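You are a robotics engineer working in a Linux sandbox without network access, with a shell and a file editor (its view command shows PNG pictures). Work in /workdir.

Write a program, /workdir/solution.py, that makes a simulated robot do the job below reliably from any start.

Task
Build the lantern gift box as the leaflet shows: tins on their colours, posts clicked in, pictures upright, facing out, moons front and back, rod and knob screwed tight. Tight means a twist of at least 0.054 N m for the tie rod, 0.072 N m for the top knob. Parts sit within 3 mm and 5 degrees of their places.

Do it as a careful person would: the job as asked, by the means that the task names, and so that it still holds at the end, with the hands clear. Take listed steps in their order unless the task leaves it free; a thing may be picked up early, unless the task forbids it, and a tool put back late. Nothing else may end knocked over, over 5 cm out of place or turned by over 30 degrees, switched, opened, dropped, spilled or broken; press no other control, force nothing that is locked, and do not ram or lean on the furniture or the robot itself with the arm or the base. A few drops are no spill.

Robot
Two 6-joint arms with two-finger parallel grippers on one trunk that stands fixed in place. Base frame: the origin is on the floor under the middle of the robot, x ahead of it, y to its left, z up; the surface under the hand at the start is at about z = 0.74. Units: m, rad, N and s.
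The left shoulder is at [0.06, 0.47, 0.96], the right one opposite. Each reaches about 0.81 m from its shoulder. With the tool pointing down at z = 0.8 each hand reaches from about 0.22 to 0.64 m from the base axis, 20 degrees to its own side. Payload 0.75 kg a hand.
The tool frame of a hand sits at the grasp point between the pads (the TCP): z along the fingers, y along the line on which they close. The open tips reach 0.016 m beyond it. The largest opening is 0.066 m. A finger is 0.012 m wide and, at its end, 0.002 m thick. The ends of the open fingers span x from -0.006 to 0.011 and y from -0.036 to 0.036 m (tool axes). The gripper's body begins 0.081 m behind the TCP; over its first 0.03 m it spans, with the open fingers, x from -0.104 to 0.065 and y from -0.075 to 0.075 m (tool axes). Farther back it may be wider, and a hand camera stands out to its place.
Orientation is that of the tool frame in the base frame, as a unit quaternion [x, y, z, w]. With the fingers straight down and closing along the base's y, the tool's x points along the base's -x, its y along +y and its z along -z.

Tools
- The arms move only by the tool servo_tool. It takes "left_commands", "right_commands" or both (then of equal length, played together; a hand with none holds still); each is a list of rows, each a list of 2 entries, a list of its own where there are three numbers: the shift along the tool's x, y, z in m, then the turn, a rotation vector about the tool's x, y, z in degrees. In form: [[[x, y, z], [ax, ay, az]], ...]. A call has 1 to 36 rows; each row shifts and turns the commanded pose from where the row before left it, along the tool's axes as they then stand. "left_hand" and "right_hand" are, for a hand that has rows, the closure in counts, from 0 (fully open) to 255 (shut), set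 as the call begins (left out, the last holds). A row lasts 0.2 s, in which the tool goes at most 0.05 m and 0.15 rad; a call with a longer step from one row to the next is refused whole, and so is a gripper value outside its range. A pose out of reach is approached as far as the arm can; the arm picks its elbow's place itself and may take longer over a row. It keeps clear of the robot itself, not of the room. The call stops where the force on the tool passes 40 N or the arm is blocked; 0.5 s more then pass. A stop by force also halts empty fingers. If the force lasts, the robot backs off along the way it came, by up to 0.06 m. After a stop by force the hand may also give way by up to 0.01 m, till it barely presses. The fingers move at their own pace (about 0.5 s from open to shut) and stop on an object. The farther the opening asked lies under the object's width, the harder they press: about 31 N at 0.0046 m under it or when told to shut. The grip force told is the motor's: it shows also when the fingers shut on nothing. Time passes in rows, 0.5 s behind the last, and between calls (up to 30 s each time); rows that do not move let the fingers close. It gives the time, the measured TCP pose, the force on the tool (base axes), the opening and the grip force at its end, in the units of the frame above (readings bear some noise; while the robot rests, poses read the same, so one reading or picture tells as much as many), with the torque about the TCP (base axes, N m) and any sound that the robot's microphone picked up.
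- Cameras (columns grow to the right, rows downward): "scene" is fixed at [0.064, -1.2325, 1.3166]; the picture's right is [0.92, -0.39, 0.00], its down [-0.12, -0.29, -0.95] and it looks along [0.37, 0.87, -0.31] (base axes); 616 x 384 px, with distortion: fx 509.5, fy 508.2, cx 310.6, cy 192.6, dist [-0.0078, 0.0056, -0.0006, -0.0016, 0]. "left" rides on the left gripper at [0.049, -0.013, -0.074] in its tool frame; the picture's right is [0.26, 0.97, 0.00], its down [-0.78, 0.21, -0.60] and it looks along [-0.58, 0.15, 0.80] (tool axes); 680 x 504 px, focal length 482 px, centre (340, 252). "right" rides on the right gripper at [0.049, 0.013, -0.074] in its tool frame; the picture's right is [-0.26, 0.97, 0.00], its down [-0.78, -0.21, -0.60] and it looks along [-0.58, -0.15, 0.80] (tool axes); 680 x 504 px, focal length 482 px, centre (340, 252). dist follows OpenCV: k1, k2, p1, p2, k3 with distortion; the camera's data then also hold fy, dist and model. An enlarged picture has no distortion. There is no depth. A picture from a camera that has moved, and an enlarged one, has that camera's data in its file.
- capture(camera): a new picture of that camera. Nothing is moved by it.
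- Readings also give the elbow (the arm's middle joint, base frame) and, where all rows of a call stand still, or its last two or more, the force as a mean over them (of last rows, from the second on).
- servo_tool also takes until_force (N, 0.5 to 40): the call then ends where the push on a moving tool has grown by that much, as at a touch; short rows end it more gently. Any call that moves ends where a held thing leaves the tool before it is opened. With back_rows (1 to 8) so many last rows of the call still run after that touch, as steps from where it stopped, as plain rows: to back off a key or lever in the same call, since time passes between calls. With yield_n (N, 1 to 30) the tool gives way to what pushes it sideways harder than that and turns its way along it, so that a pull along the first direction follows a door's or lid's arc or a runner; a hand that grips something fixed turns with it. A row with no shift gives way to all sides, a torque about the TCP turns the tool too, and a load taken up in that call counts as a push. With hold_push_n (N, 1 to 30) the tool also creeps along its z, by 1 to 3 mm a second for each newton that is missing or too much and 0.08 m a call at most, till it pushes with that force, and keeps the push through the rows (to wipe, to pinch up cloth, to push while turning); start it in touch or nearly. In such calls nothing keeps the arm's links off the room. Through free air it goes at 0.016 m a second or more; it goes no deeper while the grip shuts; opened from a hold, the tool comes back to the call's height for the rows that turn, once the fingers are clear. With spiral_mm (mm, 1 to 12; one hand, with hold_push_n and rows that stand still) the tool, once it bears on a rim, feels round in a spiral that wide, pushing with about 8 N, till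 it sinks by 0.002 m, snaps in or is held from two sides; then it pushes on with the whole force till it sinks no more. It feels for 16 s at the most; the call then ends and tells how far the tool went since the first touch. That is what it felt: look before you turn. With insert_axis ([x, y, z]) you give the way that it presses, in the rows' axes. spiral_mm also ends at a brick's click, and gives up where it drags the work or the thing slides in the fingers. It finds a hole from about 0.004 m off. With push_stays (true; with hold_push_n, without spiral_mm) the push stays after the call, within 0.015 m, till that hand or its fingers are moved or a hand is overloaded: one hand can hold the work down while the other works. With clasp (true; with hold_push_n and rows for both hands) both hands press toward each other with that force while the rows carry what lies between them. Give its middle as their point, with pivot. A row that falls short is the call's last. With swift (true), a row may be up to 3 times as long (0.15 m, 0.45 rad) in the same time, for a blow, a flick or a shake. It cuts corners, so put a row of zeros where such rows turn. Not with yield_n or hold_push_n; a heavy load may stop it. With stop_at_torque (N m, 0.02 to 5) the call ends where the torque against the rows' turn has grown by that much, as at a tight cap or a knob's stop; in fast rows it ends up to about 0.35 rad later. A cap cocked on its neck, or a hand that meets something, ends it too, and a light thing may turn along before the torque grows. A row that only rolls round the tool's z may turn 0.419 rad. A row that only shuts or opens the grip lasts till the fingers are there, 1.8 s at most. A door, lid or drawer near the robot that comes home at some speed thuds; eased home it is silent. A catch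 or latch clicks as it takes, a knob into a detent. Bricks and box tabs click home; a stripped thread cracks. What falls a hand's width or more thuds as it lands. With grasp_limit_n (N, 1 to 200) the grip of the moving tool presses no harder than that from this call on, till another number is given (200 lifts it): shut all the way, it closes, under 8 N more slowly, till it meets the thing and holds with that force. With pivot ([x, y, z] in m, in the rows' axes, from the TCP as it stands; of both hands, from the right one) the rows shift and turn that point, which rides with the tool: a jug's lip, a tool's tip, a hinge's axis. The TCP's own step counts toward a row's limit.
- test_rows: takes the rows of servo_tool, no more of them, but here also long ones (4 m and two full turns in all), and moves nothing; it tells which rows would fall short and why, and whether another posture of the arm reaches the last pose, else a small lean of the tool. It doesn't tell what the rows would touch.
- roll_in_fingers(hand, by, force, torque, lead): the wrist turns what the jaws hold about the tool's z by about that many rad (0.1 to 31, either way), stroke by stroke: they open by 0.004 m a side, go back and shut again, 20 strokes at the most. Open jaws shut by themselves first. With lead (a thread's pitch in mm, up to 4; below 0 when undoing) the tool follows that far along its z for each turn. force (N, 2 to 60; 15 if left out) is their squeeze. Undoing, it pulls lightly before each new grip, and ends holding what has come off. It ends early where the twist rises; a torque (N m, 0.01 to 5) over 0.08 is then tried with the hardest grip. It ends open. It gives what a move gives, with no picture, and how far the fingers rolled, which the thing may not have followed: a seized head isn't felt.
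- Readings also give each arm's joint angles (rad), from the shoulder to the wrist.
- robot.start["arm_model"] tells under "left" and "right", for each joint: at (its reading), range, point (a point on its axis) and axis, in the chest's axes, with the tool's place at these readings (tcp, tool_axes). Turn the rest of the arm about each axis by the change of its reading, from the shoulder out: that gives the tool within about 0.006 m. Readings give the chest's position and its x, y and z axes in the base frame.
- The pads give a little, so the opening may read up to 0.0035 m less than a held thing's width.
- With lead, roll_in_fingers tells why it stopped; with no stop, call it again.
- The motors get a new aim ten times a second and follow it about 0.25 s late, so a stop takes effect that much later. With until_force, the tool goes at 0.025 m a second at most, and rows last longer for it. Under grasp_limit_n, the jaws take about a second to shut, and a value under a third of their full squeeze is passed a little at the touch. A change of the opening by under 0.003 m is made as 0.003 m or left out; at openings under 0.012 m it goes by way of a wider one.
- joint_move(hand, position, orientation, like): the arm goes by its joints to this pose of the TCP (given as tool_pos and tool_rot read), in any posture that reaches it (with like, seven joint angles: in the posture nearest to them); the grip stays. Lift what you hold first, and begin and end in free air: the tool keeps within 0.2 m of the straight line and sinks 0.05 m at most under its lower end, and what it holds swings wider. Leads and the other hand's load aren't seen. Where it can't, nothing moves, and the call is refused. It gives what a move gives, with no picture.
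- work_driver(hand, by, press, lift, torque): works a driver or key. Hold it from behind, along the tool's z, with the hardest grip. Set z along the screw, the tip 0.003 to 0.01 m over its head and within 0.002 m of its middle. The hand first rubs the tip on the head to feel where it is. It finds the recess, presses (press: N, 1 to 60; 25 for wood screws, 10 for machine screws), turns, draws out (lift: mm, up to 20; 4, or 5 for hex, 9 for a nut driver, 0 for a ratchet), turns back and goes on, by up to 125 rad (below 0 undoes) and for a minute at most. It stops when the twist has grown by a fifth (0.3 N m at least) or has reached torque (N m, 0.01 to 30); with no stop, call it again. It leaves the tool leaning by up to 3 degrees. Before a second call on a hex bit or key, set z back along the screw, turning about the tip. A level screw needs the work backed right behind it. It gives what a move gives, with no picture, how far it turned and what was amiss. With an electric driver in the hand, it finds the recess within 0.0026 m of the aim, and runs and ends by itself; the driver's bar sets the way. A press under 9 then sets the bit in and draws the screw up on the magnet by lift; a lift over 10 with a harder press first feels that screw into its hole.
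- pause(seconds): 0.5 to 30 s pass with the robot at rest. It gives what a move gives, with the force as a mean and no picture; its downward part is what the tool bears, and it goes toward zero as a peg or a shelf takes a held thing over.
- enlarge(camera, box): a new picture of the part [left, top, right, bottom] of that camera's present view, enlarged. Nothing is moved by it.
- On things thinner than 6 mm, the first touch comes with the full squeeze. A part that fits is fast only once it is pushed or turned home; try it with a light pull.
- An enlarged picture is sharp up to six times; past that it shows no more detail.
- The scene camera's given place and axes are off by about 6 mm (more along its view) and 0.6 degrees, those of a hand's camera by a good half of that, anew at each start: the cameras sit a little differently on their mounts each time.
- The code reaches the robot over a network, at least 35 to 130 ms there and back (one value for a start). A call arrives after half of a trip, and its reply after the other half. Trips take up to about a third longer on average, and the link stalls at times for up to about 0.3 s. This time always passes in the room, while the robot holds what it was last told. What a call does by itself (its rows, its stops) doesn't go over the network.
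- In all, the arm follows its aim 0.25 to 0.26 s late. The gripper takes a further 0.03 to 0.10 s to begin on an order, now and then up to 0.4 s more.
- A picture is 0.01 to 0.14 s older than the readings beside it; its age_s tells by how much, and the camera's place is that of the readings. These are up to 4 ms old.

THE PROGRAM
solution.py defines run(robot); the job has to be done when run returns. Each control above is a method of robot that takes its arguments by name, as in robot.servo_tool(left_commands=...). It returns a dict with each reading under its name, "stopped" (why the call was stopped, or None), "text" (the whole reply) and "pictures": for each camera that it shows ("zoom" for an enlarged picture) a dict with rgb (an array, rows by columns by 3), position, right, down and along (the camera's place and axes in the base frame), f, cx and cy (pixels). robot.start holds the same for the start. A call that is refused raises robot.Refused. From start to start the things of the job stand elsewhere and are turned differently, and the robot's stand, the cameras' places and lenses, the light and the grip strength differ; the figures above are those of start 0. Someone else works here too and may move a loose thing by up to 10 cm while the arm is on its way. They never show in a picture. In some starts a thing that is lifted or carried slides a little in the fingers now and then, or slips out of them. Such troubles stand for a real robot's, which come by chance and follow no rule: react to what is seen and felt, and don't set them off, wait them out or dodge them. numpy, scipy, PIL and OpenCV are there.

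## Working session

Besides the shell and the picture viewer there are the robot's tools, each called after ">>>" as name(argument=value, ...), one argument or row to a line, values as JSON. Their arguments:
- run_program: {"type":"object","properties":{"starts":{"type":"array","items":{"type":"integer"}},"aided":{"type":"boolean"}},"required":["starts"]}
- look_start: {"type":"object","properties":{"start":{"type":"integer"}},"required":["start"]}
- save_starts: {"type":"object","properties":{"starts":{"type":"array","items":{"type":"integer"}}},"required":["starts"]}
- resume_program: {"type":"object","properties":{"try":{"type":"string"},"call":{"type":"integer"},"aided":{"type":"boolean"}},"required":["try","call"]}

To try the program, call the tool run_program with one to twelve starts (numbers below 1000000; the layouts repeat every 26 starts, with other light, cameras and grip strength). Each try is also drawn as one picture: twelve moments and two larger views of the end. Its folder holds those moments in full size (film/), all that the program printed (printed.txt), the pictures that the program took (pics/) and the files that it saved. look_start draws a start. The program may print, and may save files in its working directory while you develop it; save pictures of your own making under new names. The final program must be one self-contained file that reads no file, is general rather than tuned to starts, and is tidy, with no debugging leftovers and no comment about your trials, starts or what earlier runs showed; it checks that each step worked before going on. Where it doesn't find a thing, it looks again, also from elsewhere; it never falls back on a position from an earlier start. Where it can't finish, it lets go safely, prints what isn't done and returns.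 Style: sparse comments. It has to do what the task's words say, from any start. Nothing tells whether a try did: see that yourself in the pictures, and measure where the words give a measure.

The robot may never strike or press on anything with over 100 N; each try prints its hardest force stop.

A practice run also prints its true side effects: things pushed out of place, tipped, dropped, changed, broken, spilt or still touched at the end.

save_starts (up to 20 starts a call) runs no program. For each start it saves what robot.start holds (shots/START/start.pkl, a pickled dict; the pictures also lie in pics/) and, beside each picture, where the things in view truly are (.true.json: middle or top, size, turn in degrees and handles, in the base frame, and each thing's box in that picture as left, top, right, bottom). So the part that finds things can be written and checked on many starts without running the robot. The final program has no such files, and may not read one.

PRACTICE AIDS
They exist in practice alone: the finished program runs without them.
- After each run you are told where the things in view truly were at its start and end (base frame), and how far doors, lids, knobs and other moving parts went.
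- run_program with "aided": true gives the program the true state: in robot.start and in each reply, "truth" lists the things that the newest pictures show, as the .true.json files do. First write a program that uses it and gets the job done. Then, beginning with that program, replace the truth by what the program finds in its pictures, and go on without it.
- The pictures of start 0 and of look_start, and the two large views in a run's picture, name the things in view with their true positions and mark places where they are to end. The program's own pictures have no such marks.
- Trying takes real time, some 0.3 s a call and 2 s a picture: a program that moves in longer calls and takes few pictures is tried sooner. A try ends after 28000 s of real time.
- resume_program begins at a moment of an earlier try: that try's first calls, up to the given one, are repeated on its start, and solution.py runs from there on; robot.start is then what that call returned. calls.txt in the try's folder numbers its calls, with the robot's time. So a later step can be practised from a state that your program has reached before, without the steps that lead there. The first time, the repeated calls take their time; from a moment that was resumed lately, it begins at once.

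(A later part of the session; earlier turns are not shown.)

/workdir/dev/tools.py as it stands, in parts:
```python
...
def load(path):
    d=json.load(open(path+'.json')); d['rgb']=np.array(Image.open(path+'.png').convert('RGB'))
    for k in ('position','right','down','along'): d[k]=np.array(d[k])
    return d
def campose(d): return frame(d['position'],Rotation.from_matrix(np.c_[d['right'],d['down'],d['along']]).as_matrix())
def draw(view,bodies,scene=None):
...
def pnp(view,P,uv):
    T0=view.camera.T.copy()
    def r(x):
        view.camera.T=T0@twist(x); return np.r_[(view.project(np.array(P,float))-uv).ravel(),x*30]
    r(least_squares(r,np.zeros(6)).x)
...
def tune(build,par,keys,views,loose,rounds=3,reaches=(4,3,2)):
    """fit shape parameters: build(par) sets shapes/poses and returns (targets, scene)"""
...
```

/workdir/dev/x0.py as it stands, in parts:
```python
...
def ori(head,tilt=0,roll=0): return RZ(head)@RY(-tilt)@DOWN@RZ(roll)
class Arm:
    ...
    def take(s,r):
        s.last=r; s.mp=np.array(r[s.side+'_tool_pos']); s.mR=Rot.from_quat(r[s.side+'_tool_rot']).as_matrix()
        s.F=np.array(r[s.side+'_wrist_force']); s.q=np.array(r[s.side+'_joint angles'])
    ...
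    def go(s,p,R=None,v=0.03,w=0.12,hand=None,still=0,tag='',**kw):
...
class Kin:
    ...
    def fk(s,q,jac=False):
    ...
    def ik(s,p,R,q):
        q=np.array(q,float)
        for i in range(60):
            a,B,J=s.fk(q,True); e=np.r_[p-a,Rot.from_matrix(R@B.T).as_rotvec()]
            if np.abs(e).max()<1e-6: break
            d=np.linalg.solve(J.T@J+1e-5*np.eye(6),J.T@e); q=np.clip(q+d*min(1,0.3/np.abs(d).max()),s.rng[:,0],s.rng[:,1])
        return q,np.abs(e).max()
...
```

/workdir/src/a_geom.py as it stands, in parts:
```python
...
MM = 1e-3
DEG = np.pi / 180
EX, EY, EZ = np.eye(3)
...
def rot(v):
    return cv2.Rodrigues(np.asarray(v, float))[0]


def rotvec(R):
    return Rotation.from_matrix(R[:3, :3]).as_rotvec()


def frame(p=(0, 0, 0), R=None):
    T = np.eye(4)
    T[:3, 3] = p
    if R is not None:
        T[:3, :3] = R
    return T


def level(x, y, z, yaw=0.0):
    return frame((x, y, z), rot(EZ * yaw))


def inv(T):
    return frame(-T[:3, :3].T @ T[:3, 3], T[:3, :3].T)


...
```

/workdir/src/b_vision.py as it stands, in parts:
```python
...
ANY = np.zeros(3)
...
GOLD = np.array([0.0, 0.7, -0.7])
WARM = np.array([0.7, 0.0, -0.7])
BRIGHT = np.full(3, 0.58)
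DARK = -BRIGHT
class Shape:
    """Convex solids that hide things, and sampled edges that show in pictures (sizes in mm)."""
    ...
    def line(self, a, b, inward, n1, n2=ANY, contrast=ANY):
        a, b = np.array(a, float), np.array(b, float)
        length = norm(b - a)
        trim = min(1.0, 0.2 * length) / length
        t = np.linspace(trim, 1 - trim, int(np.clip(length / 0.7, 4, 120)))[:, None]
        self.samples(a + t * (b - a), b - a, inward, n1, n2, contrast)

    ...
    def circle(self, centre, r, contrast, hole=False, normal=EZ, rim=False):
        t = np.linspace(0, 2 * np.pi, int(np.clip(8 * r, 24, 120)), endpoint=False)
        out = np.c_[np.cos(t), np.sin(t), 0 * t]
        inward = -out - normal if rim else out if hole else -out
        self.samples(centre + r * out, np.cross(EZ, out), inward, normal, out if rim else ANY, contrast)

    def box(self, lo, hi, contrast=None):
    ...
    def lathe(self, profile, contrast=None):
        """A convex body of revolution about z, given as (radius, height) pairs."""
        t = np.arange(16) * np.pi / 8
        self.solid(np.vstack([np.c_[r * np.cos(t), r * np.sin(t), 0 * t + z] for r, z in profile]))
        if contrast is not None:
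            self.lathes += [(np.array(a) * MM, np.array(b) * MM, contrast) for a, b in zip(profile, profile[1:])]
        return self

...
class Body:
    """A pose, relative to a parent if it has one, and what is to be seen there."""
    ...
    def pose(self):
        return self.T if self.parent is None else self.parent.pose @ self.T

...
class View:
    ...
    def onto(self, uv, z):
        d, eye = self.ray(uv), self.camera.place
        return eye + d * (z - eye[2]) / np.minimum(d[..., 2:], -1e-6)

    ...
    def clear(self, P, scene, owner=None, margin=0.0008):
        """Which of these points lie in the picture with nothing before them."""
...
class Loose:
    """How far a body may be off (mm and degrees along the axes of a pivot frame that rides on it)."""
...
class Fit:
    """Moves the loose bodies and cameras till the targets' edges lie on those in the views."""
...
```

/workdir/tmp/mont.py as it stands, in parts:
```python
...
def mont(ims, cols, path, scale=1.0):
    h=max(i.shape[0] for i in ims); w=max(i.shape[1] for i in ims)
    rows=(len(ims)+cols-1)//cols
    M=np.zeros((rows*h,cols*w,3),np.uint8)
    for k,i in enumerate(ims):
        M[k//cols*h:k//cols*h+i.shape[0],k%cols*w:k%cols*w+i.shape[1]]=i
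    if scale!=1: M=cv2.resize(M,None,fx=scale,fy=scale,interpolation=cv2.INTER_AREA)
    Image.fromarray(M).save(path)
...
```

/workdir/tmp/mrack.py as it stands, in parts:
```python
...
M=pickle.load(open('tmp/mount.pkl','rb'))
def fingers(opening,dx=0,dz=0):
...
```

View /workdir/tmp/m.png

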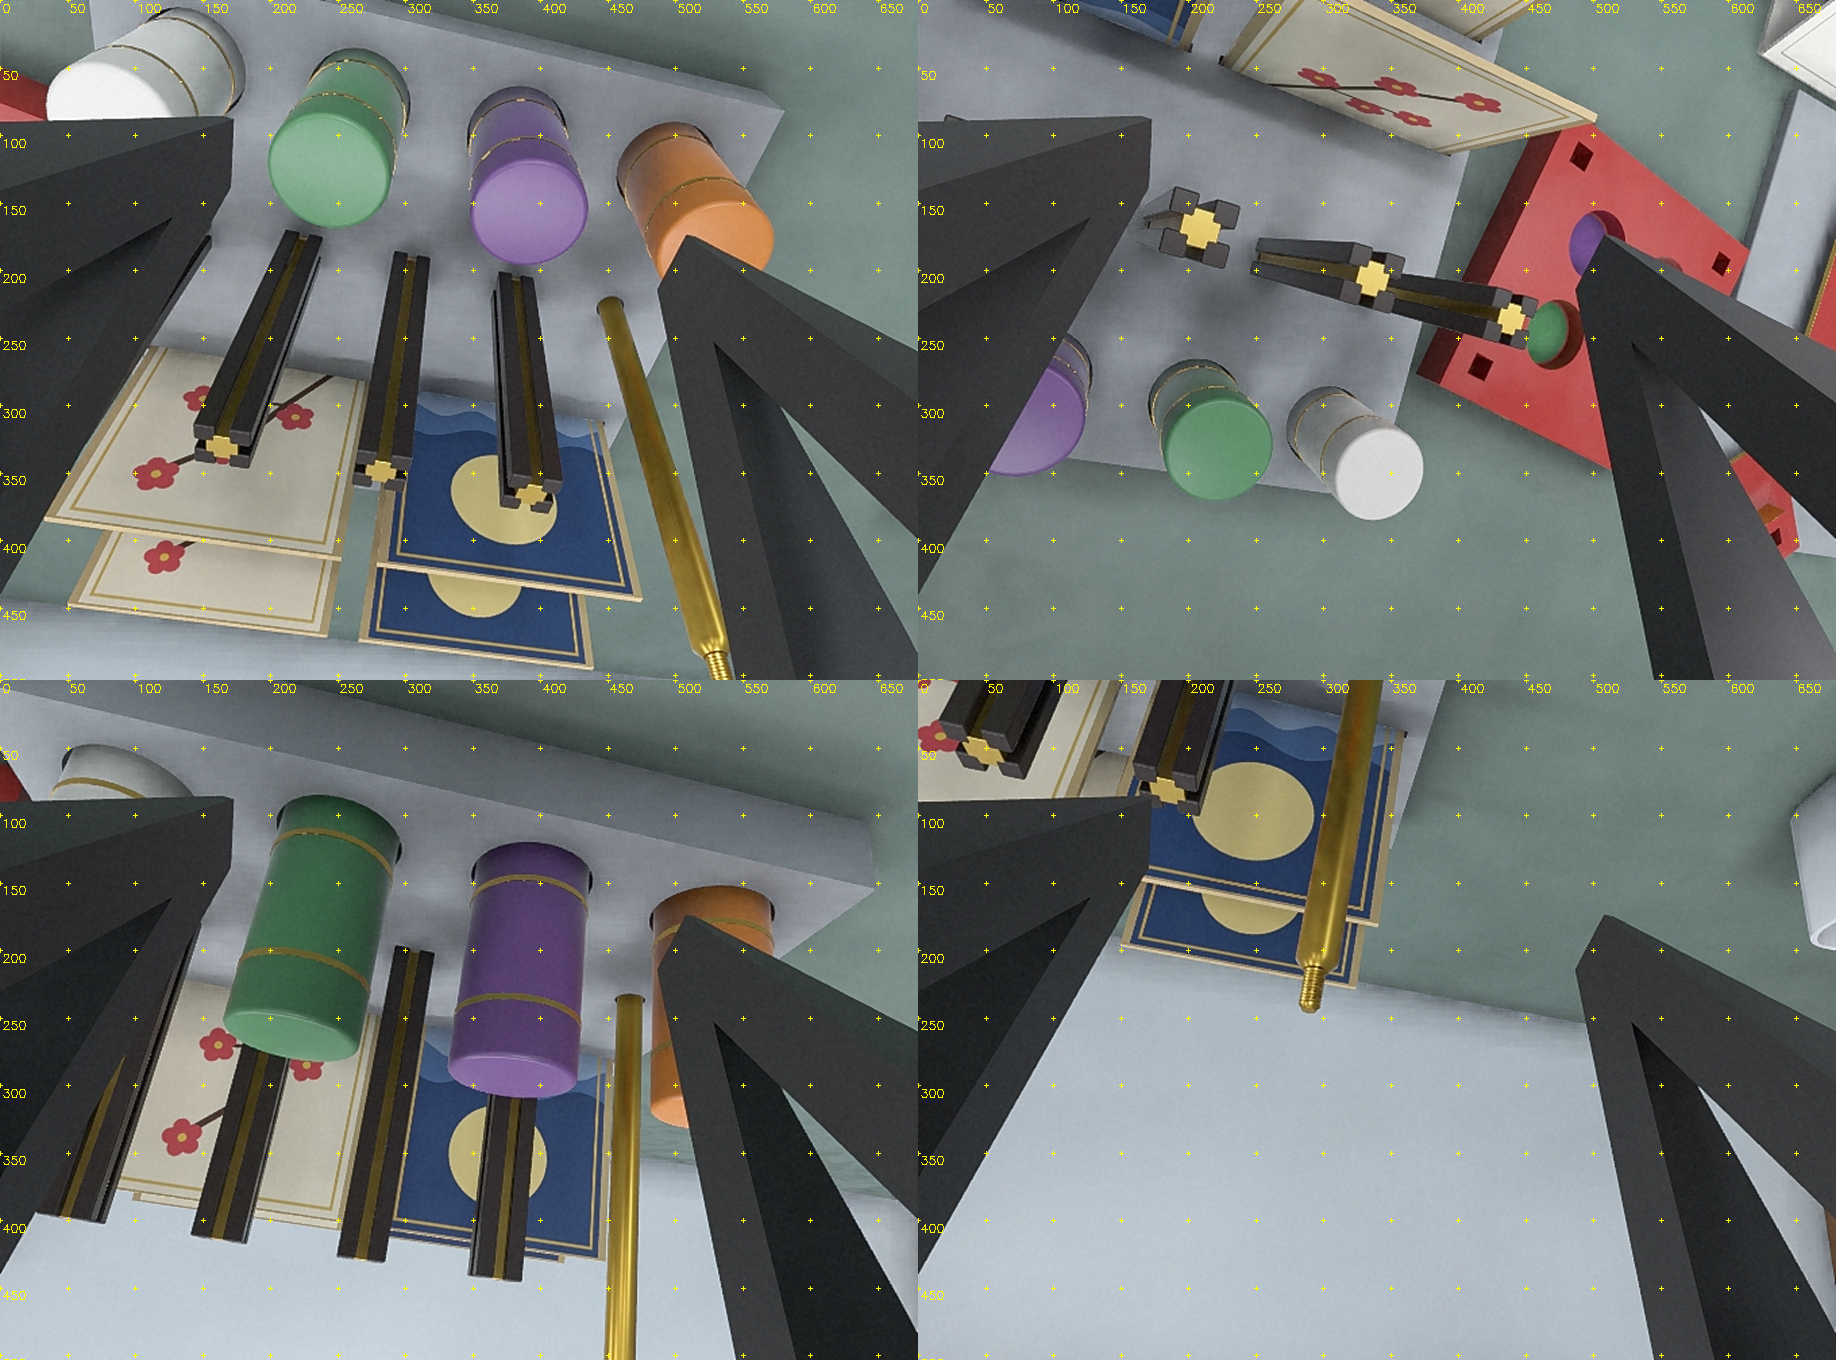

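```bash
cd /workdir; cat > tmp/mrack2.py <<'E'
__name__='x'; exec(open('tmp/mrack.py').read())
D='runs/006_start0/pics/'
TINC={'white':BRIGHT,'green':ANY,'purple':ANY,'orange':WARM}
rack=Body('rack',T=level(.522,.248,.74))
names=['tin%d'%i for i in range(4)]+['post%d'%i for i in range(4)]+['rod']+['panel%d'%i for i in range(4)]
B={n:Body(n,parent=rack) for n in names}
def build(p):
    S=Shape().box((p['x0'],-p['y1'],0),(p['x1'],p['y1'],p['H']),ANY)
    for y in (-102,-34,34,102): S.circle(np.array([p['tx'],y,p['H']]),p['wr'],BRIGHT,hole=True)
    rack.shape=S
    for i in range(4):
        S=Shape().lathe([(p['tr'],0),(p['tr'],83)],ANY); S.circle(np.array([0,0,p['th']]),p['tr']-.3,ANY,rim=True)
        B['tin%d'%i].shape=S; B['tin%d'%i].T=level(p['tx']*MM,(p['ty']+(i-1.5)*68)*MM,.017)
        S=Shape()
        for a,b in itertools.product((1,-1),(1,-1)):
            lo,hi=np.sort([[a*p['g'],b*p['g']],[a*p['pw'],b*p['pw']]],0); S.box((*lo,14),(*hi,p['ph']),DARK)
        S.box((-p['c'],-p['c'],14),(p['c'],p['c'],p['ph']-.3))
        for a in range(4):
            R=rot(EZ*a*np.pi/2); S.line(R@[p['c'],-2,p['ph']],R@[p['c'],2,p['ph']],R@-EX,EZ,contrast=GOLD)
        B['post%d'%i].shape=S; B['post%d'%i].T=level(0,(i-2)*.052,.013)
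        S=Shape().box((-p['pt'],-p['pl'],0),(p['pt'],p['pl'],p['pH']),ANY)
        B['panel%d'%i].shape=S
        B['panel%d'%i].T=frame((p['px0' if i<2 else 'px1']*MM,(p['py']*(1 if i%2 else -1))*MM,.011),rot(EY*DEG*p['lean%d'%i]))
    S=Shape().lathe([(p['rr'],0),(p['rr'],p['r1']),(3,p['r2'])],GOLD).lathe([(p['rt'],p['r2']),(p['rt'],p['r3']-1)],GOLD); S.circle(np.array([0,0,p['r3']]),2,ANY)
    B['rod'].shape=S; B['rod'].T=frame((p['rx']*MM,p['ry']*MM,.005),rot(np.array([p['ra'],p['rb'],0])*DEG))
    tg=[rack]+list(B.values()); return tg,tg+hands
par=dict(x0=-110,x1=165,y1=140,H=25,tx=-75,ty=-1,wr=21.5,tr=20,th=83.7,g=2.3,pw=9,ph=144,c=5,pt=1.5,pl=60.5,pH=128,px0=80,px1=140,py=68,lean0=0,lean1=0,lean2=2.7,lean3=2.7,rr=6,r1=193,r2=198,r3=212,rt=3,rx=0,ry=104,ra=0,rb=0)
hands=[];V=[]
for n in ('002','008','014','020'):
    d=load(D+n+'_left'); cam=Body('c',T=campose(d)); V.append(View(d,cam))
build(par)
po=lambda i,z=.897:[.522,.144+.052*i,z]; ti=lambda i:[.447,.145+.068*i,.841]
f=lambda U,o:(np.array(U)-o)/1.35-.5
pnp(V[0],[po(1),po(2),po(3),ti(1),ti(2),[.602,.1195,.879],[.602,.3765,.879]],f([(222,446),(381,471),(530,495),(328,168),(529,213),(46,518),(642,600)],(0,0)))
pnp(V[1],[po(0),po(1),po(2),ti(0),ti(1),[.602,.1195,.879]],f([(1512,318),(1372,278),(1200,229),(1378,473),(1216,448),(1595,118)],(918,0)))
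pnp(V[2],[po(0),po(1),po(2),po(3),ti(1),ti(2),[.522,.352,.765]],f([(72,1217),(219,1239),(362,1259),(495,1278),(291,1036),(513,1076),(630,1000)],(0,680)))
pnp(V[3],[po(2),po(3),[.522,.352,.957],[.602,.3765,.879],[.665+.003,.3765,.879],[.668,.2555,.879],[.602,.3765,.765]],f([(983,753),(1169,792),(1309,1008),(1378,924),(1357,987),(1122,944),(1406,735)],(918,680)))
print(V[0].onto(f((783,111),0),.765)-[.522,.248,.74],V[2].onto(f((874,889),(0,680)),.765)-[.522,.248,.74])
Mc=M['left'].copy(); Mc[:3,3]+=np.array([-4.1,1.65,1.4])*MM
FS=fingers(66,-4,1.5)
for n,k in (('003',0),('004',0),('009',1),('010',1),('015',2),('016',2),('021',3)): V.append(View(load(D+n+'_zoom'),V[k].camera))
for v in V:
    h=Body('h',FS,inv(Mc),v.camera)
    v.clear=(lambda P,scene,owner=None,margin=.0008,v=v,h=h:View.clear(v,P,scene+[h],owner,margin))
lo=lambda:[Loose(v.camera,10,3) for v in V[:4]]
tg,sc=build(par); Fit(V[:4],tg[1:],lo(),sc)
par=tune(build,par,['x0','y1','H'],V[:4],lo,2,(8,6))
par=tune(build,par,[k for k in par if k!='x1'],V,lo,5,(3,2))
mont([draw(v,tg) for v in V[:6]+V[-3:]],3,'tmp/m.png',.85)
for v,n in zip(V,('002','008','014','020')):
    T=campose(load(D+n+'_left'))@inv(M['left']); U=v.camera.pose@inv(Mc); print((U[:3,3]-T[:3,3])*1000,rotvec(U@inv(T))/DEG,rotvec(inv(T)@U)/DEG)
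E
time python3 tmp/mrack2.py
```

```text
[-0.108  0.139  0.025] [-0.108  0.141  0.025]
x0=-110.25(0.07) y1=140.37(0.11) H=26.06(0.14) (2892, 0.6614821591948765)
x0=-110.17(0.06) y1=140.16(0.08) H=26.93(0.09) tx=-75.13(0.05) ty=-0.09(0.02) wr=21.46(0.03) tr=19.97(0.02) th=83.58(0.09) g=2.27(0.02) pw=8.86(0.01) ph=143.84(0.08) c=4.97(0.03) pt=1.75(0.09) pl=60.27(0.06) pH=127.57(0.11) px0=80.27(0.26) px1=140.05(0.43) py=67.99(0.06) lean0=-0.03(0.13) lean1=-0.02(0.14) lean2=2.65(0.26) lean3=2.68(0.24) rr=5.70(0.04) r1=195.43(3.33) r2=196.46(3.33) r3=211.46(0.23) rt=2.91(0.05) rx=-0.05(0.44) ry=104.09(0.21) ra=-0.01(0.07) rb=0.13(0.17) (6501, 0.8294207706047461)
[ 0.705 -0.167 -0.901] [-0.383 -0.725 -2.771] [ 0.388 -0.715  2.773]
[-1.165 -1.195 -0.264] [ 1.626 -0.45  -2.345] [ 0.108 -0.102  2.885]
[-0.368 -1.764 -0.107] [ 0.829 -0.389 -2.847] [ 0.755 -0.375  2.869]
[-0.534 -0.386 -0.113] [ 1.031 -1.517 -2.806] [ 0.503 -1.509  2.951]
real	0m31.799s
user	0m31.468s
sys	0m0.300s
```

View /workdir/tmp/m.png

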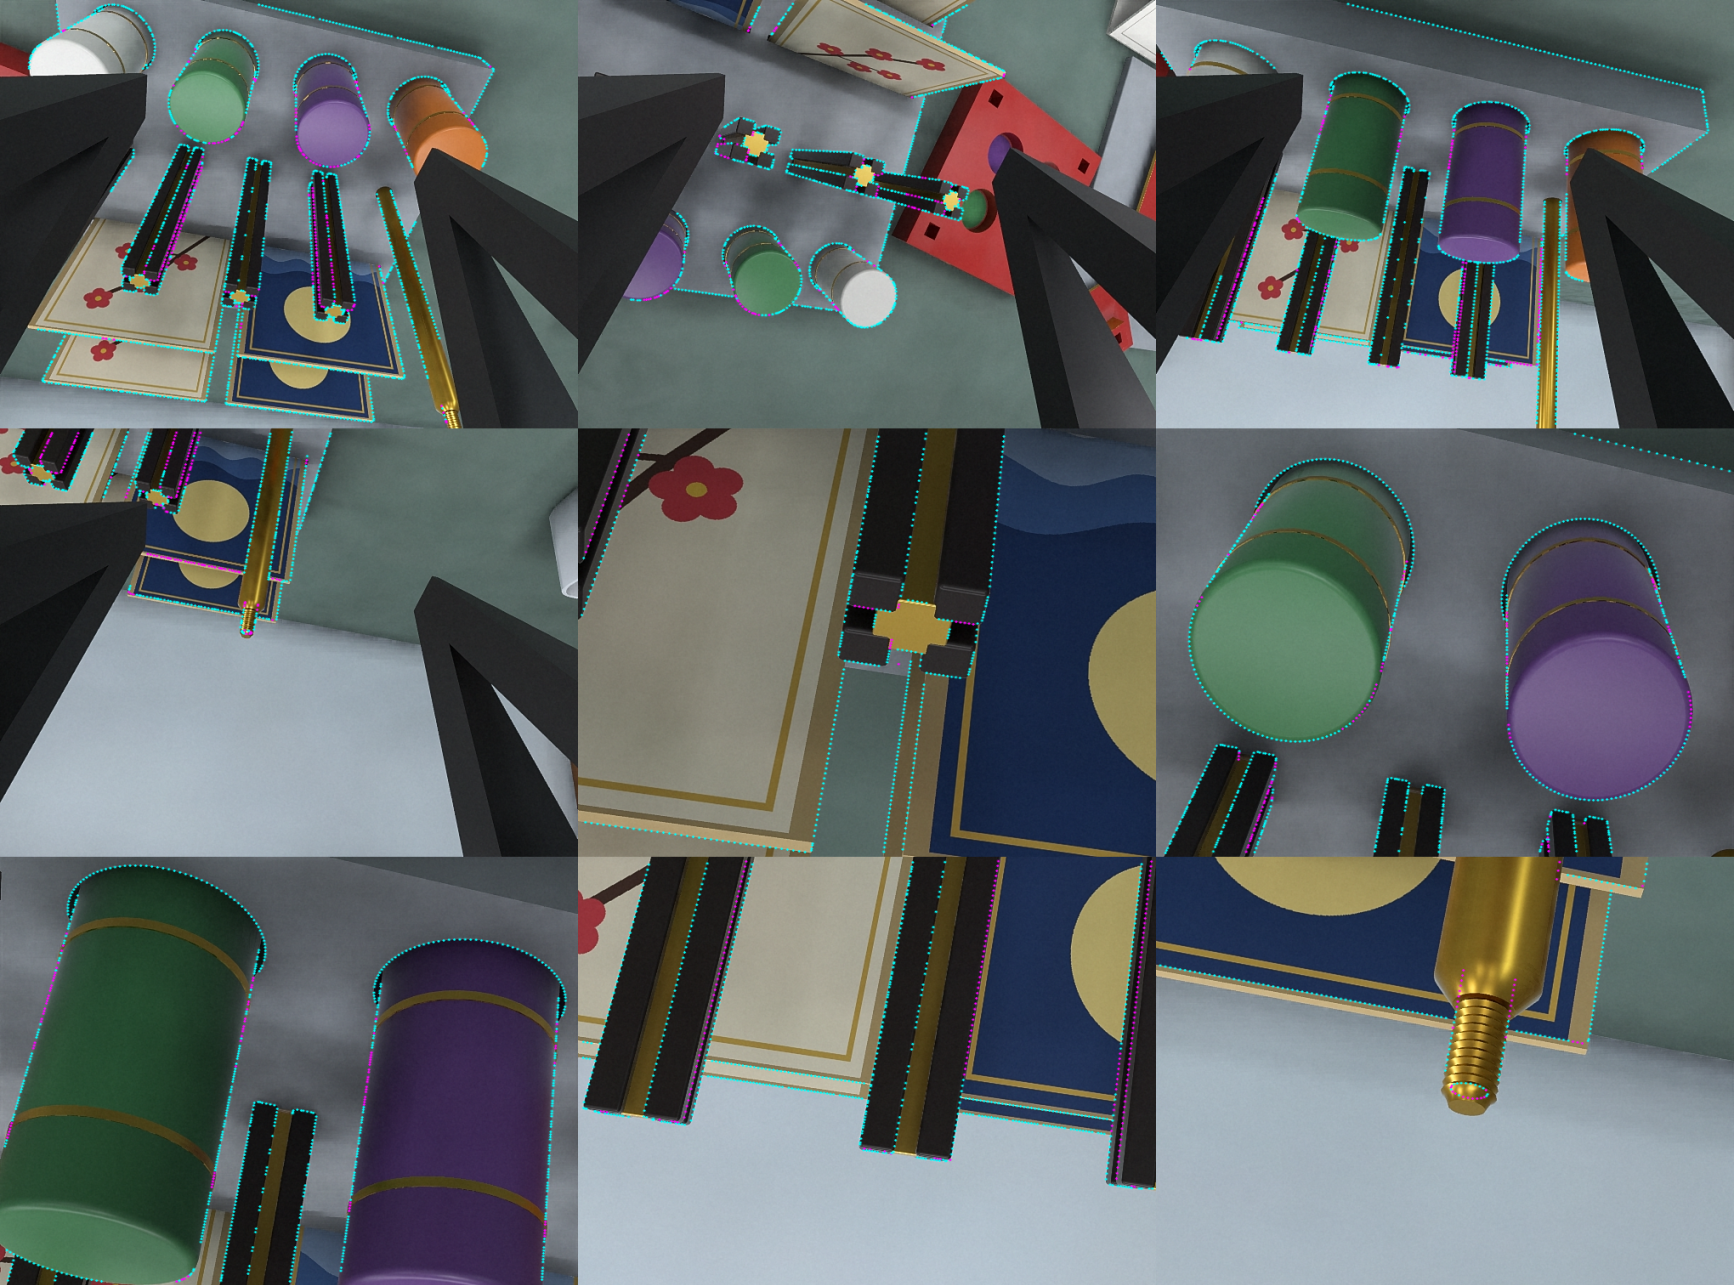

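```bash
cd /workdir; cat dev/x0.py > solution.py; cat >> solution.py <<'E'
import pickle
def run(robot):
    L=Arm(robot,'left'); K=Kin(robot.start,'left'); rng=np.random.default_rng(1)
    log=[]
    def meas():
        q=L.q[K.idx].copy(); q0=q.copy()
        for i in range(3):
            a,B,J=K.fk(q,True); w=np.r_[[1/5e-5]*3,[1/6e-4]*3]
            A=np.vstack([J*w[:,None],np.eye(6)/3e-4]); b=np.r_[np.r_[L.mp-a,Rot.from_matrix(L.mR@B.T).as_rotvec()]*w,(q0-q)/3e-4]
            q=q+np.linalg.lstsq(A,b,rcond=None)[0]
        return q
    def jgo(qs,tag,still=0):
        rows=[]
        for q in qs:
            p,R=K.fk(q); rows+=L.rows(p,R,0.05,0.15); L.p,L.R=p,R
        rows+=[[[0,0,0],[0,0,0]]]*still
        r=robot.servo_tool(left_commands=rows); L.take(r)
        log.append((tag,qs[-1].copy(),meas(),L.F,np.array(r['left_torque'])))
    L.go([0.30,0.10,0.93],ori(-30,0)); q0,_=K.ik(L.p,L.R,K.at); q=q0.copy()
    for d,n,s in ((1,14,.002),(-1,20,.002),(1,16,.002),(1,16,.0005),(-1,1,.02),(-1,16,.0005)):
        for i in range(n): q=q+d*s; jgo([q],'ramp')
    for i in range(4): jgo([q],'still',5)
    for i in range(24):
        q=q0+rng.choice([-1,1],6)*rng.uniform(0,.04,6); jgo([q],'jump')
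    for i in range(16):
        t=q0+rng.uniform(-.04,.04,6); jgo([q+(t-q)*k/8 for k in range(1,9)],'slow'); q=t
    for amp,n in ((.02,12),(.012,16),(.03,24)):
      for i in range(8):
        q=q0+rng.uniform(-.02,.02,6); jgo([q+amp*(1-k/n)*(-1)**k for k in range(n+1)],'dither%d'%n)
    pickle.dump(log,open('fric.pkl','wb'))
E
```

```text
(no output)
```

>>> run_program(
  starts=[0,3],
)

```text
start 0: the program ran to its end; ended at 251 s after 152 calls; force stops 0; side effects: none; picture: runs/008_start0/film.png
truly, at the start (base frame, m): lantern base middle [0.548, -0.011, 0.76], turned -102.0 degrees; tea tin middle [0.447, 0.213, 0.799], turned -90.0 degrees; tea tin middle [0.447, 0.349, 0.799], turned -90.0 degrees; tea tin middle [0.447, 0.145, 0.799], turned -90.0 degrees; tea tin middle [0.447, 0.281, 0.799], turned -90.0 degrees; moon panel middle [0.602, 0.316, 0.815], turned -90.0 degrees; blossom panel middle [0.602, 0.18, 0.815], turned -90.0 degrees; moon panel middle [0.665, 0.316, 0.815], turned -90.0 degrees; blossom panel middle [0.665, 0.18, 0.815], turned -90.0 degrees; large roof middle [0.635, -0.305, 0.775], turned -91.0 degrees; small roof middle [0.428, -0.205, 0.766], turned 127.0 degrees; corner post middle [0.522, 0.3, 0.825], turned -90.0 degrees; corner post middle [0.522, 0.248, 0.825], turned -90.0 degrees; corner post middle [0.522, 0.196, 0.825], turned -90.0 degrees; corner post middle [0.522, 0.144, 0.825], turned -90.0 degrees; tie rod middle [0.522, 0.352, 0.852], turned -90.0 degrees
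truly, at the end (base frame, m): lantern base middle [0.548, -0.011, 0.76], turned -102.0 degrees; tea tin middle [0.447, 0.213, 0.799], turned -90.0 degrees; tea tin middle [0.447, 0.349, 0.799], turned -90.0 degrees; tea tin middle [0.447, 0.145, 0.799], turned -90.0 degrees; tea tin middle [0.447, 0.281, 0.799], turned -90.0 degrees; moon panel middle [0.602, 0.316, 0.815], turned -90.0 degrees; blossom panel middle [0.602, 0.18, 0.815], turned -90.0 degrees; moon panel middle [0.665, 0.316, 0.815], turned -90.0 degrees; blossom panel middle [0.665, 0.18, 0.815], turned -90.0 degrees; large roof middle [0.635, -0.305, 0.775], turned -91.0 degrees; small roof middle [0.428, -0.205, 0.766], turned 127.0 degrees; corner post middle [0.522, 0.3, 0.825], turned -90.0 degrees; corner post middle [0.522, 0.248, 0.825], turned -90.0 degrees; corner post middle [0.522, 0.196, 0.825], turned -90.0 degrees; corner post middle [0.522, 0.144, 0.825], turned -90.0 degrees; tie rod middle [0.522, 0.352, 0.852], turned -90.0 degrees
 left t 2.0 cmd [0.3  0.1  0.93] err [1.6 3.1 0.5] rot [ 0.44 -0.12  0.93] F [-3.9  5.7 -0.4] stop None pics []

start 3: the program ran to its end; ended at 251 s after 152 calls; force stops 0; side effects: none; picture: runs/008_start3/film.png
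truly, at the start (base frame, m): lantern base middle [0.481, -0.016, 0.76], turned 88.0 degrees; tea tin middle [0.452, 0.211, 0.799], turned -90.0 degrees; tea tin middle [0.453, 0.347, 0.799], turned -90.0 degrees; tea tin middle [0.452, 0.143, 0.799], turned -90.0 degrees; tea tin middle [0.452, 0.279, 0.799], turned -90.0 degrees; moon panel middle [0.608, 0.312, 0.815], turned -90.0 degrees; blossom panel middle [0.607, 0.176, 0.815], turned -90.0 degrees; moon panel middle [0.67, 0.312, 0.815], turned -90.0 degrees; blossom panel middle [0.67, 0.176, 0.815], turned -90.0 degrees; large roof middle [0.63, -0.24, 0.775], turned -89.0 degrees; small roof middle [0.459, -0.202, 0.766], turned -89.0 degrees; corner post middle [0.527, 0.297, 0.825], turned -90.0 degrees; corner post middle [0.527, 0.245, 0.825], turned -90.0 degrees; corner post middle [0.527, 0.193, 0.825], turned -90.0 degrees; corner post middle [0.527, 0.141, 0.825], turned -90.0 degrees; tie rod middle [0.528, 0.349, 0.852], turned -90.0 degrees
truly, at the end (base frame, m): lantern base middle [0.481, -0.016, 0.76], turned 88.0 degrees; tea tin middle [0.452, 0.211, 0.799], turned -90.0 degrees; tea tin middle [0.453, 0.347, 0.799], turned -90.0 degrees; tea tin middle [0.452, 0.143, 0.799], turned -90.0 degrees; tea tin middle [0.452, 0.279, 0.799], turned -90.0 degrees; moon panel middle [0.608, 0.312, 0.815], turned -90.0 degrees; blossom panel middle [0.607, 0.176, 0.815], turned -90.0 degrees; moon panel middle [0.67, 0.312, 0.815], turned -90.0 degrees; blossom panel middle [0.67, 0.176, 0.815], turned -90.0 degrees; large roof middle [0.63, -0.24, 0.775], turned -89.0 degrees; small roof middle [0.459, -0.202, 0.766], turned -89.0 degrees; corner post middle [0.527, 0.297, 0.825],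 turned -90.0 degrees; corner post middle [0.527, 0.245, 0.825], turned -90.0 degrees; corner post middle [0.527, 0.193, 0.825], turned -90.0 degrees; corner post middle [0.527, 0.141, 0.825], turned -90.0 degrees; tie rod middle [0.528, 0.349, 0.852], turned -90.0 degrees
 left t 1.8 cmd [0.3  0.1  0.93] err [3.6 1.5 4.5] rot [-0.54 -0.69  0.45] F [ 0.2 -0.4  2.6] stop None pics []
```

```bash
cd /workdir; ls runs/008_start0; python3 -c "import matplotlib; print(matplotlib.__version__)"; cat > tmp/t.py <<'E'
import pickle,numpy as np,cv2,sys
sys.path.insert(0,'tmp'); from mont import mont
np.set_printoptions(precision=1,suppress=True,linewidth=200)
ims=[]
L=[pickle.load(open(f'runs/008_start{s}/fric.pkl','rb')) for s in (0,3)]
for j in range(6):
  for log in L:
    im=np.full((200,900,3),255,np.uint8)
    e=np.array([l[1][j]-l[2][j] for l in log])*1000
    d=np.r_[0,np.diff([l[1][j] for l in log])]
    for y in range(-20,21,5): cv2.line(im,(0,100-y*4),(900,100-y*4),(220,220,220) if y else (150,150,150),1)
    for i,l in enumerate(log):
        if i and l[0]!=log[i-1][0]: cv2.line(im,(i*6-3,0),(i*6-3,200),(0,0,0),1); cv2.putText(im,l[0],(i*6,195),0,.4,(0,0,0),1)
        cv2.circle(im,(i*6,int(100-e[i]*4)),2,(255,0,0) if d[i]>0 else (0,0,255),-1)
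    cv2.putText(im,f'j{j}',(5,15),0,.5,(0,0,0),1); ims.append(im)
mont(ims,2,'tmp/m.png')
E
python3 tmp/t.py
```

```text
calls.txt
film
film.png
fric.pkl
pics
printed.txt
solution.pyTraceback (most recent call last):
  File "<string>", line 1, in <module>
    import matplotlib; print(matplotlib.__version__)
    ^^^^^^^^^^^^^^^^^
ModuleNotFoundError: No module named 'matplotlib'
```

View /workdir/tmp/m.png

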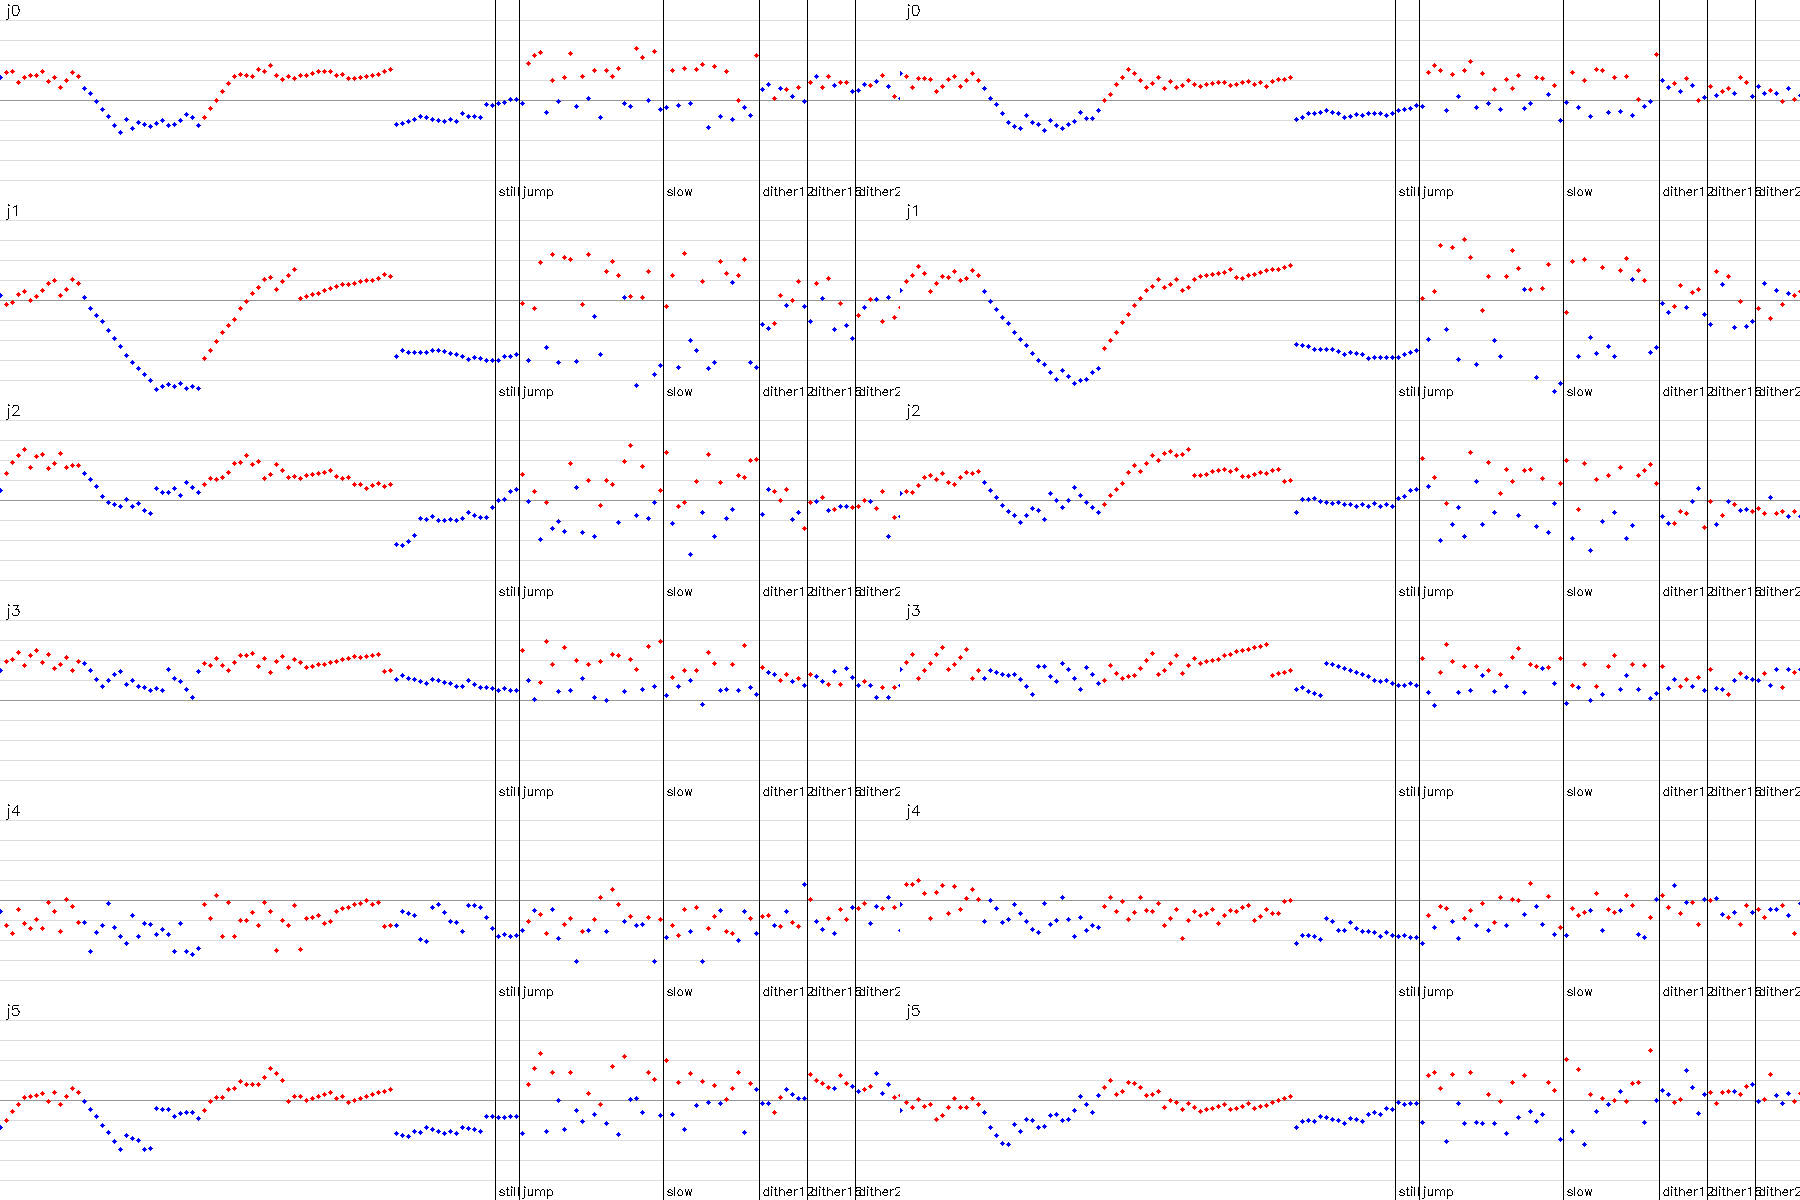

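```bash
cd /workdir; cat > tmp/t.py <<'E'
import pickle,sys; sys.path.insert(0,'dev')
from x0 import *
np.set_printoptions(precision=1,suppress=True,linewidth=200,formatter={'float':lambda x:'%5.1f'%x})
K=Kin(pickle.load(open('shots/3/start.pkl','rb')),'left')
log=pickle.load(open('runs/008_start3/fric.pkl','rb'))
for i in list(range(40,88)):
    l,m=log[i],log[i-1]
    J=K.fk(l[2],True)[2]; tau=J.T@np.r_[l[3],l[4]]
    print(i,'%4.1f'%((l[1]-m[1])[0]*1e3),'dq',(l[2]-m[2])*1e3,'dp',(K.fk(l[2])[0]-K.fk(m[2])[0])*1e3,'e',(l[1]-l[2])*1e3,'tau',tau[:3])
E
python3 tmp/t.py
```

```text
40  2.0 dq [  3.7   0.1   3.6   0.3  -1.7   3.1] dp [ -1.8  -0.3  -1.1] e [  4.9   0.5   7.1   7.8   0.5   3.1] tau [ -0.1  -0.7  -1.5]
41  2.0 dq [  3.7  -0.0   0.1  -0.2   5.1   4.0] dp [ -1.9  -0.0  -0.0] e [  3.1   2.5   9.0   9.9  -2.6   1.2] tau [ -0.1  -0.6  -0.8]
42  2.0 dq [  1.0   1.1  -0.2   0.2   2.2   1.8] dp [ -0.6   0.1  -0.5] e [  4.1   3.3  11.2  11.7  -2.8   1.4] tau [ -0.3  -0.6  -0.7]
43  2.0 dq [  0.5   0.3   3.4   7.3   0.1   1.2] dp [ -1.9  -0.0  -1.1] e [  5.6   5.1   9.9   6.5  -0.9   2.1] tau [ -0.5  -0.9  -0.8]
44  2.0 dq [  4.8   4.0   0.3   1.0   7.6   6.1] dp [ -2.9   0.2  -1.8] e [  2.9   3.0  11.6   7.4  -6.5  -1.9] tau [ -0.0  -1.0  -0.1]
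45  2.0 dq [  0.2   1.2   1.5   0.4   0.2   0.1] dp [ -0.4   0.4  -1.0] e [  4.7   3.8  12.1   9.0  -4.7  -0.1] tau [  0.1  -0.7   0.1]
46  2.0 dq [  3.6   0.7   3.1  -0.0  -0.2   2.6] dp [ -1.8  -0.1  -1.2] e [  3.1   5.1  11.0  11.1  -2.5  -0.7] tau [  0.0  -0.9  -1.0]
47  2.0 dq [  1.5   4.6   1.6   6.6   9.2   3.6] dp [ -2.9   1.1  -2.4] e [  3.6   2.4  11.5   6.5  -9.7  -2.3] tau [ -0.3   0.2   1.2]
48  2.0 dq [  0.6   1.4   0.9  -0.2  -2.5   0.5] dp [ -0.1  -0.3  -0.9] e [  5.0   3.0  12.6   8.7  -5.2  -0.8] tau [ -0.2  -1.0  -0.9]
49  2.0 dq [  3.0  -0.0   8.5   0.3  -0.3   3.0] dp [ -2.5   1.4  -2.3] e [  3.9   5.1   6.1  10.4  -2.9  -1.8] tau [ -0.2  -0.8  -0.0]
50  0.5 dq [  1.0  -0.2   0.5   1.7   1.4   1.7] dp [ -0.9  -0.1  -0.0] e [  3.4   5.8   6.1   9.1  -3.8  -3.0] tau [ -0.0  -0.4   0.4]
51  0.5 dq [  0.1   0.1   0.1   0.1  -0.0   0.0] dp [ -0.1  -0.0  -0.1] e [  3.8   6.2   6.5   9.6  -3.3  -2.5] tau [ -0.6  -0.8  -0.2]
52  0.5 dq [  0.2   0.3  -0.3   0.1  -0.3   0.0] dp [ -0.0  -0.2  -0.1] e [  4.1   6.3   7.2  10.0  -2.5  -2.0] tau [ -0.1  -1.2  -1.2]
53  0.5 dq [  0.1   0.3   0.3   0.3   4.0   0.0] dp [ -0.6   0.7  -0.2] e [  4.4   6.5   7.4  10.2  -5.9  -1.5] tau [ -0.2  -0.6   0.3]
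54  0.5 dq [  0.6   0.0   0.4  -0.4  -1.5   0.1] dp [ -0.1  -0.3  -0.1] e [  4.3   7.0   7.6  11.1  -3.9  -1.2] tau [ -0.4  -1.1  -0.7]
55  0.5 dq [  1.1  -0.1   0.9   0.3  -0.8   1.8] dp [ -0.5  -0.2  -0.2] e [  3.7   7.6   7.2  11.3  -2.7  -2.5] tau [  0.0  -1.2  -1.1]
56  0.5 dq [  0.3   2.5   0.2  -0.4   0.7   0.1] dp [ -0.2   0.2  -1.1] e [  3.9   5.6   7.5  12.2  -2.9  -2.1] tau [ -0.3  -1.0  -0.4]
57  0.5 dq [  0.1   0.6   2.1   0.3  -0.4  -0.0] dp [ -0.4   0.4  -0.8] e [  4.3   5.5   6.0  12.3  -2.0  -1.6] tau [ -0.0  -0.7  -0.9]
58  0.5 dq [  0.1  -0.0   0.5   0.2  -0.1  -0.1] dp [ -0.1   0.1  -0.1] e [  4.7   6.0   6.0  12.6  -1.3  -1.0] tau [  0.2  -0.9  -0.6]
59  0.5 dq [  1.3   0.0   0.2   0.1   4.3   1.6] dp [ -1.0   0.5  -0.0] e [  3.8   6.5   6.3  13.0  -5.2  -2.0] tau [ -0.2  -0.3   0.5]
60  0.5 dq [  0.1   0.1  -0.0   0.1  -0.5   0.0] dp [  0.0  -0.1  -0.1] e [  4.3   6.9   6.8  13.5  -4.2  -1.5] tau [ -0.4  -0.9  -1.1]
61  0.5 dq [  1.4   0.0   0.7  -0.0  -1.4   0.3] dp [ -0.5  -0.4  -0.2] e [  3.3   7.4   6.5  14.0  -2.3  -1.3] tau [ -0.3  -1.1  -1.0]
62  0.5 dq [ -0.7   0.3  -0.4   8.3   1.6  -0.3] dp [ -1.2  -0.5   0.0] e [  4.6   7.6   7.4   6.2  -3.4  -0.5] tau [  0.0  -0.6  -0.4]
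63  0.5 dq [  0.1   0.4   0.2   0.0   0.4   0.0] dp [ -0.1   0.1  -0.2] e [  5.0   7.7   7.7   6.7  -3.3  -0.1] tau [ -0.0  -1.4  -1.1]
64  0.5 dq [  0.3   0.0   3.6   0.4  -2.3   0.0] dp [ -0.5   0.4  -1.0] e [  5.2   8.2   4.6   6.8  -0.5   0.4] tau [ -0.2  -0.9  -1.1]
65  0.5 dq [  0.1   0.0   0.3   0.0   0.1   0.0] dp [ -0.1   0.1  -0.1] e [  5.7   8.7   4.8   7.3  -0.1   0.9] tau [ -0.3  -1.0  -1.0]
66 -20.0 dq [ -9.3  -0.3 -12.0 -15.3  -9.2 -12.1] dp [  8.8  -1.0   3.2] e [ -5.0 -11.1  -3.2   2.6 -10.9  -6.9] tau [ -0.0   1.4   1.3]
67 -0.5 dq [ -1.2  -0.3  -3.9  -1.1  -2.6  -2.2] dp [  1.5  -1.1   1.2] e [ -4.3 -11.3   0.2   3.1  -8.8  -5.3] tau [  0.0   0.9   0.4]
68 -0.5 dq [ -1.5  -0.1  -0.3   0.6  -0.3  -0.8] dp [  0.5   0.1   0.1] e [ -3.3 -11.7   0.1   2.0  -9.0  -5.0] tau [  0.2   1.2   0.5]
69 -0.5 dq [ -0.4   0.2  -0.7  -0.2  -0.4  -0.1] dp [  0.3  -0.1   0.1] e [ -3.4 -12.4   0.3   1.7  -9.1  -5.5] tau [  0.3   0.5  -0.2]
70 -0.5 dq [ -0.9  -0.5   0.2   0.2   0.3  -1.8] dp [  0.2   0.3   0.2] e [ -3.0 -12.5  -0.4   1.0  -9.9  -4.2] tau [ -0.0   1.1   0.7]
71 -0.5 dq [ -0.8  -0.6  -0.2  -8.7  -5.8  -0.4] dp [  2.3   0.0   0.3] e [ -2.7 -12.4  -0.7   9.2  -4.6  -4.3] tau [  0.2   0.6  -0.2]
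72 -0.5 dq [ -0.1  -0.4  -0.5  -0.3   0.2   0.0] dp [  0.1  -0.1   0.3] e [ -3.2 -12.5  -0.8   9.0  -5.4  -4.8] tau [ -0.1   1.1   0.4]
73 -0.5 dq [ -0.2  -0.0  -0.6   0.2   1.7  -0.0] dp [ -0.0   0.1   0.2] e [ -3.5 -12.9  -0.7   8.3  -7.5  -5.2] tau [  0.4   1.3   1.0]
74 -0.5 dq [  0.4   0.2  -0.1  -0.1  -0.4   0.1] dp [ -0.1  -0.2  -0.1] e [ -4.4 -13.6  -1.1   7.9  -7.6  -5.8] tau [  0.5   1.0   0.6]
75 -0.5 dq [ -0.8  -1.0  -0.3  -0.1  -2.6  -1.8] dp [  0.7  -0.3   0.5] e [ -4.1 -13.1  -1.2   7.5  -5.6  -4.6] tau [  0.4   0.6  -0.7]
76 -0.5 dq [ -1.0  -0.3  -0.1   0.2   1.0  -0.2] dp [  0.2   0.3   0.2] e [ -3.6 -13.3  -1.6   6.8  -7.0  -4.9] tau [  0.3   1.3   0.7]
77 -0.5 dq [ -0.2  -0.1  -0.9  -0.1   0.3  -0.0] dp [  0.2  -0.1   0.3] e [ -3.9 -13.7  -1.2   6.3  -7.8  -5.3] tau [  0.4   1.3   0.8]
78 -0.5 dq [ -1.0   0.4  -0.1  -0.0  -0.5  -2.2] dp [  0.4   0.1  -0.2] e [ -3.4 -14.6  -1.6   5.9  -7.8  -3.7] tau [  0.2   1.4   0.1]
79 -0.5 dq [ -0.6  -0.6  -1.1   0.4  -0.2  -1.0] dp [  0.4  -0.2   0.6] e [ -3.3 -14.5  -1.0   5.0  -8.1  -3.2] tau [  0.1   1.3   0.9]
80 -0.5 dq [ -0.3  -0.6   0.1  -0.1   0.4  -0.1] dp [  0.1   0.2   0.3] e [ -3.5 -14.3  -1.6   4.6  -9.0  -3.6] tau [  0.1   1.6   1.4]
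81 -0.5 dq [ -0.2  -0.5  -0.9  -0.6  -1.4  -2.1] dp [  0.5  -0.4   0.5] e [ -3.8 -14.3  -1.2   4.8  -8.1  -2.1] tau [  0.2   1.5   0.6]
82 -0.5 dq [ -1.0  -0.5  -0.1   0.2   0.2  -0.2] dp [  0.3   0.2   0.3] e [ -3.3 -14.3  -1.6   4.1  -8.8  -2.3] tau [  0.3   1.2   0.8]
83  0.0 dq [ -0.6   0.1  -1.8   0.5   0.4  -1.8] dp [  0.4  -0.3   0.5] e [ -2.7 -14.4   0.3   3.6  -9.2  -0.6] tau [  0.0   0.9   0.4]
84  0.0 dq [ -0.3  -0.8  -0.5  -0.1  -0.4   0.4] dp [  0.3  -0.1   0.5] e [ -2.4 -13.5   0.8   3.7  -8.8  -1.0] tau [  0.4   0.8  -0.0]
85  0.0 dq [ -0.4  -0.3  -1.5  -0.4   0.5  -0.0] dp [  0.4  -0.2   0.6] e [ -2.0 -13.2   2.3   4.1  -9.3  -1.0] tau [  0.1   1.1   0.3]
86  0.0 dq [ -0.6  -0.6  -0.3   0.4  -0.0  -0.1] dp [  0.2   0.0   0.4] e [ -1.4 -12.6   2.6   3.7  -9.3  -0.8] tau [ -0.1   1.3   0.4]
87 -37.9 dq [-37.7  -0.5   9.2  26.6 -14.7 -17.1] dp [  9.7   6.2  -2.4] e [ -1.7   0.4  10.4  10.3 -10.9  -5.7] tau [ -0.1  -0.6  -1.6]
```

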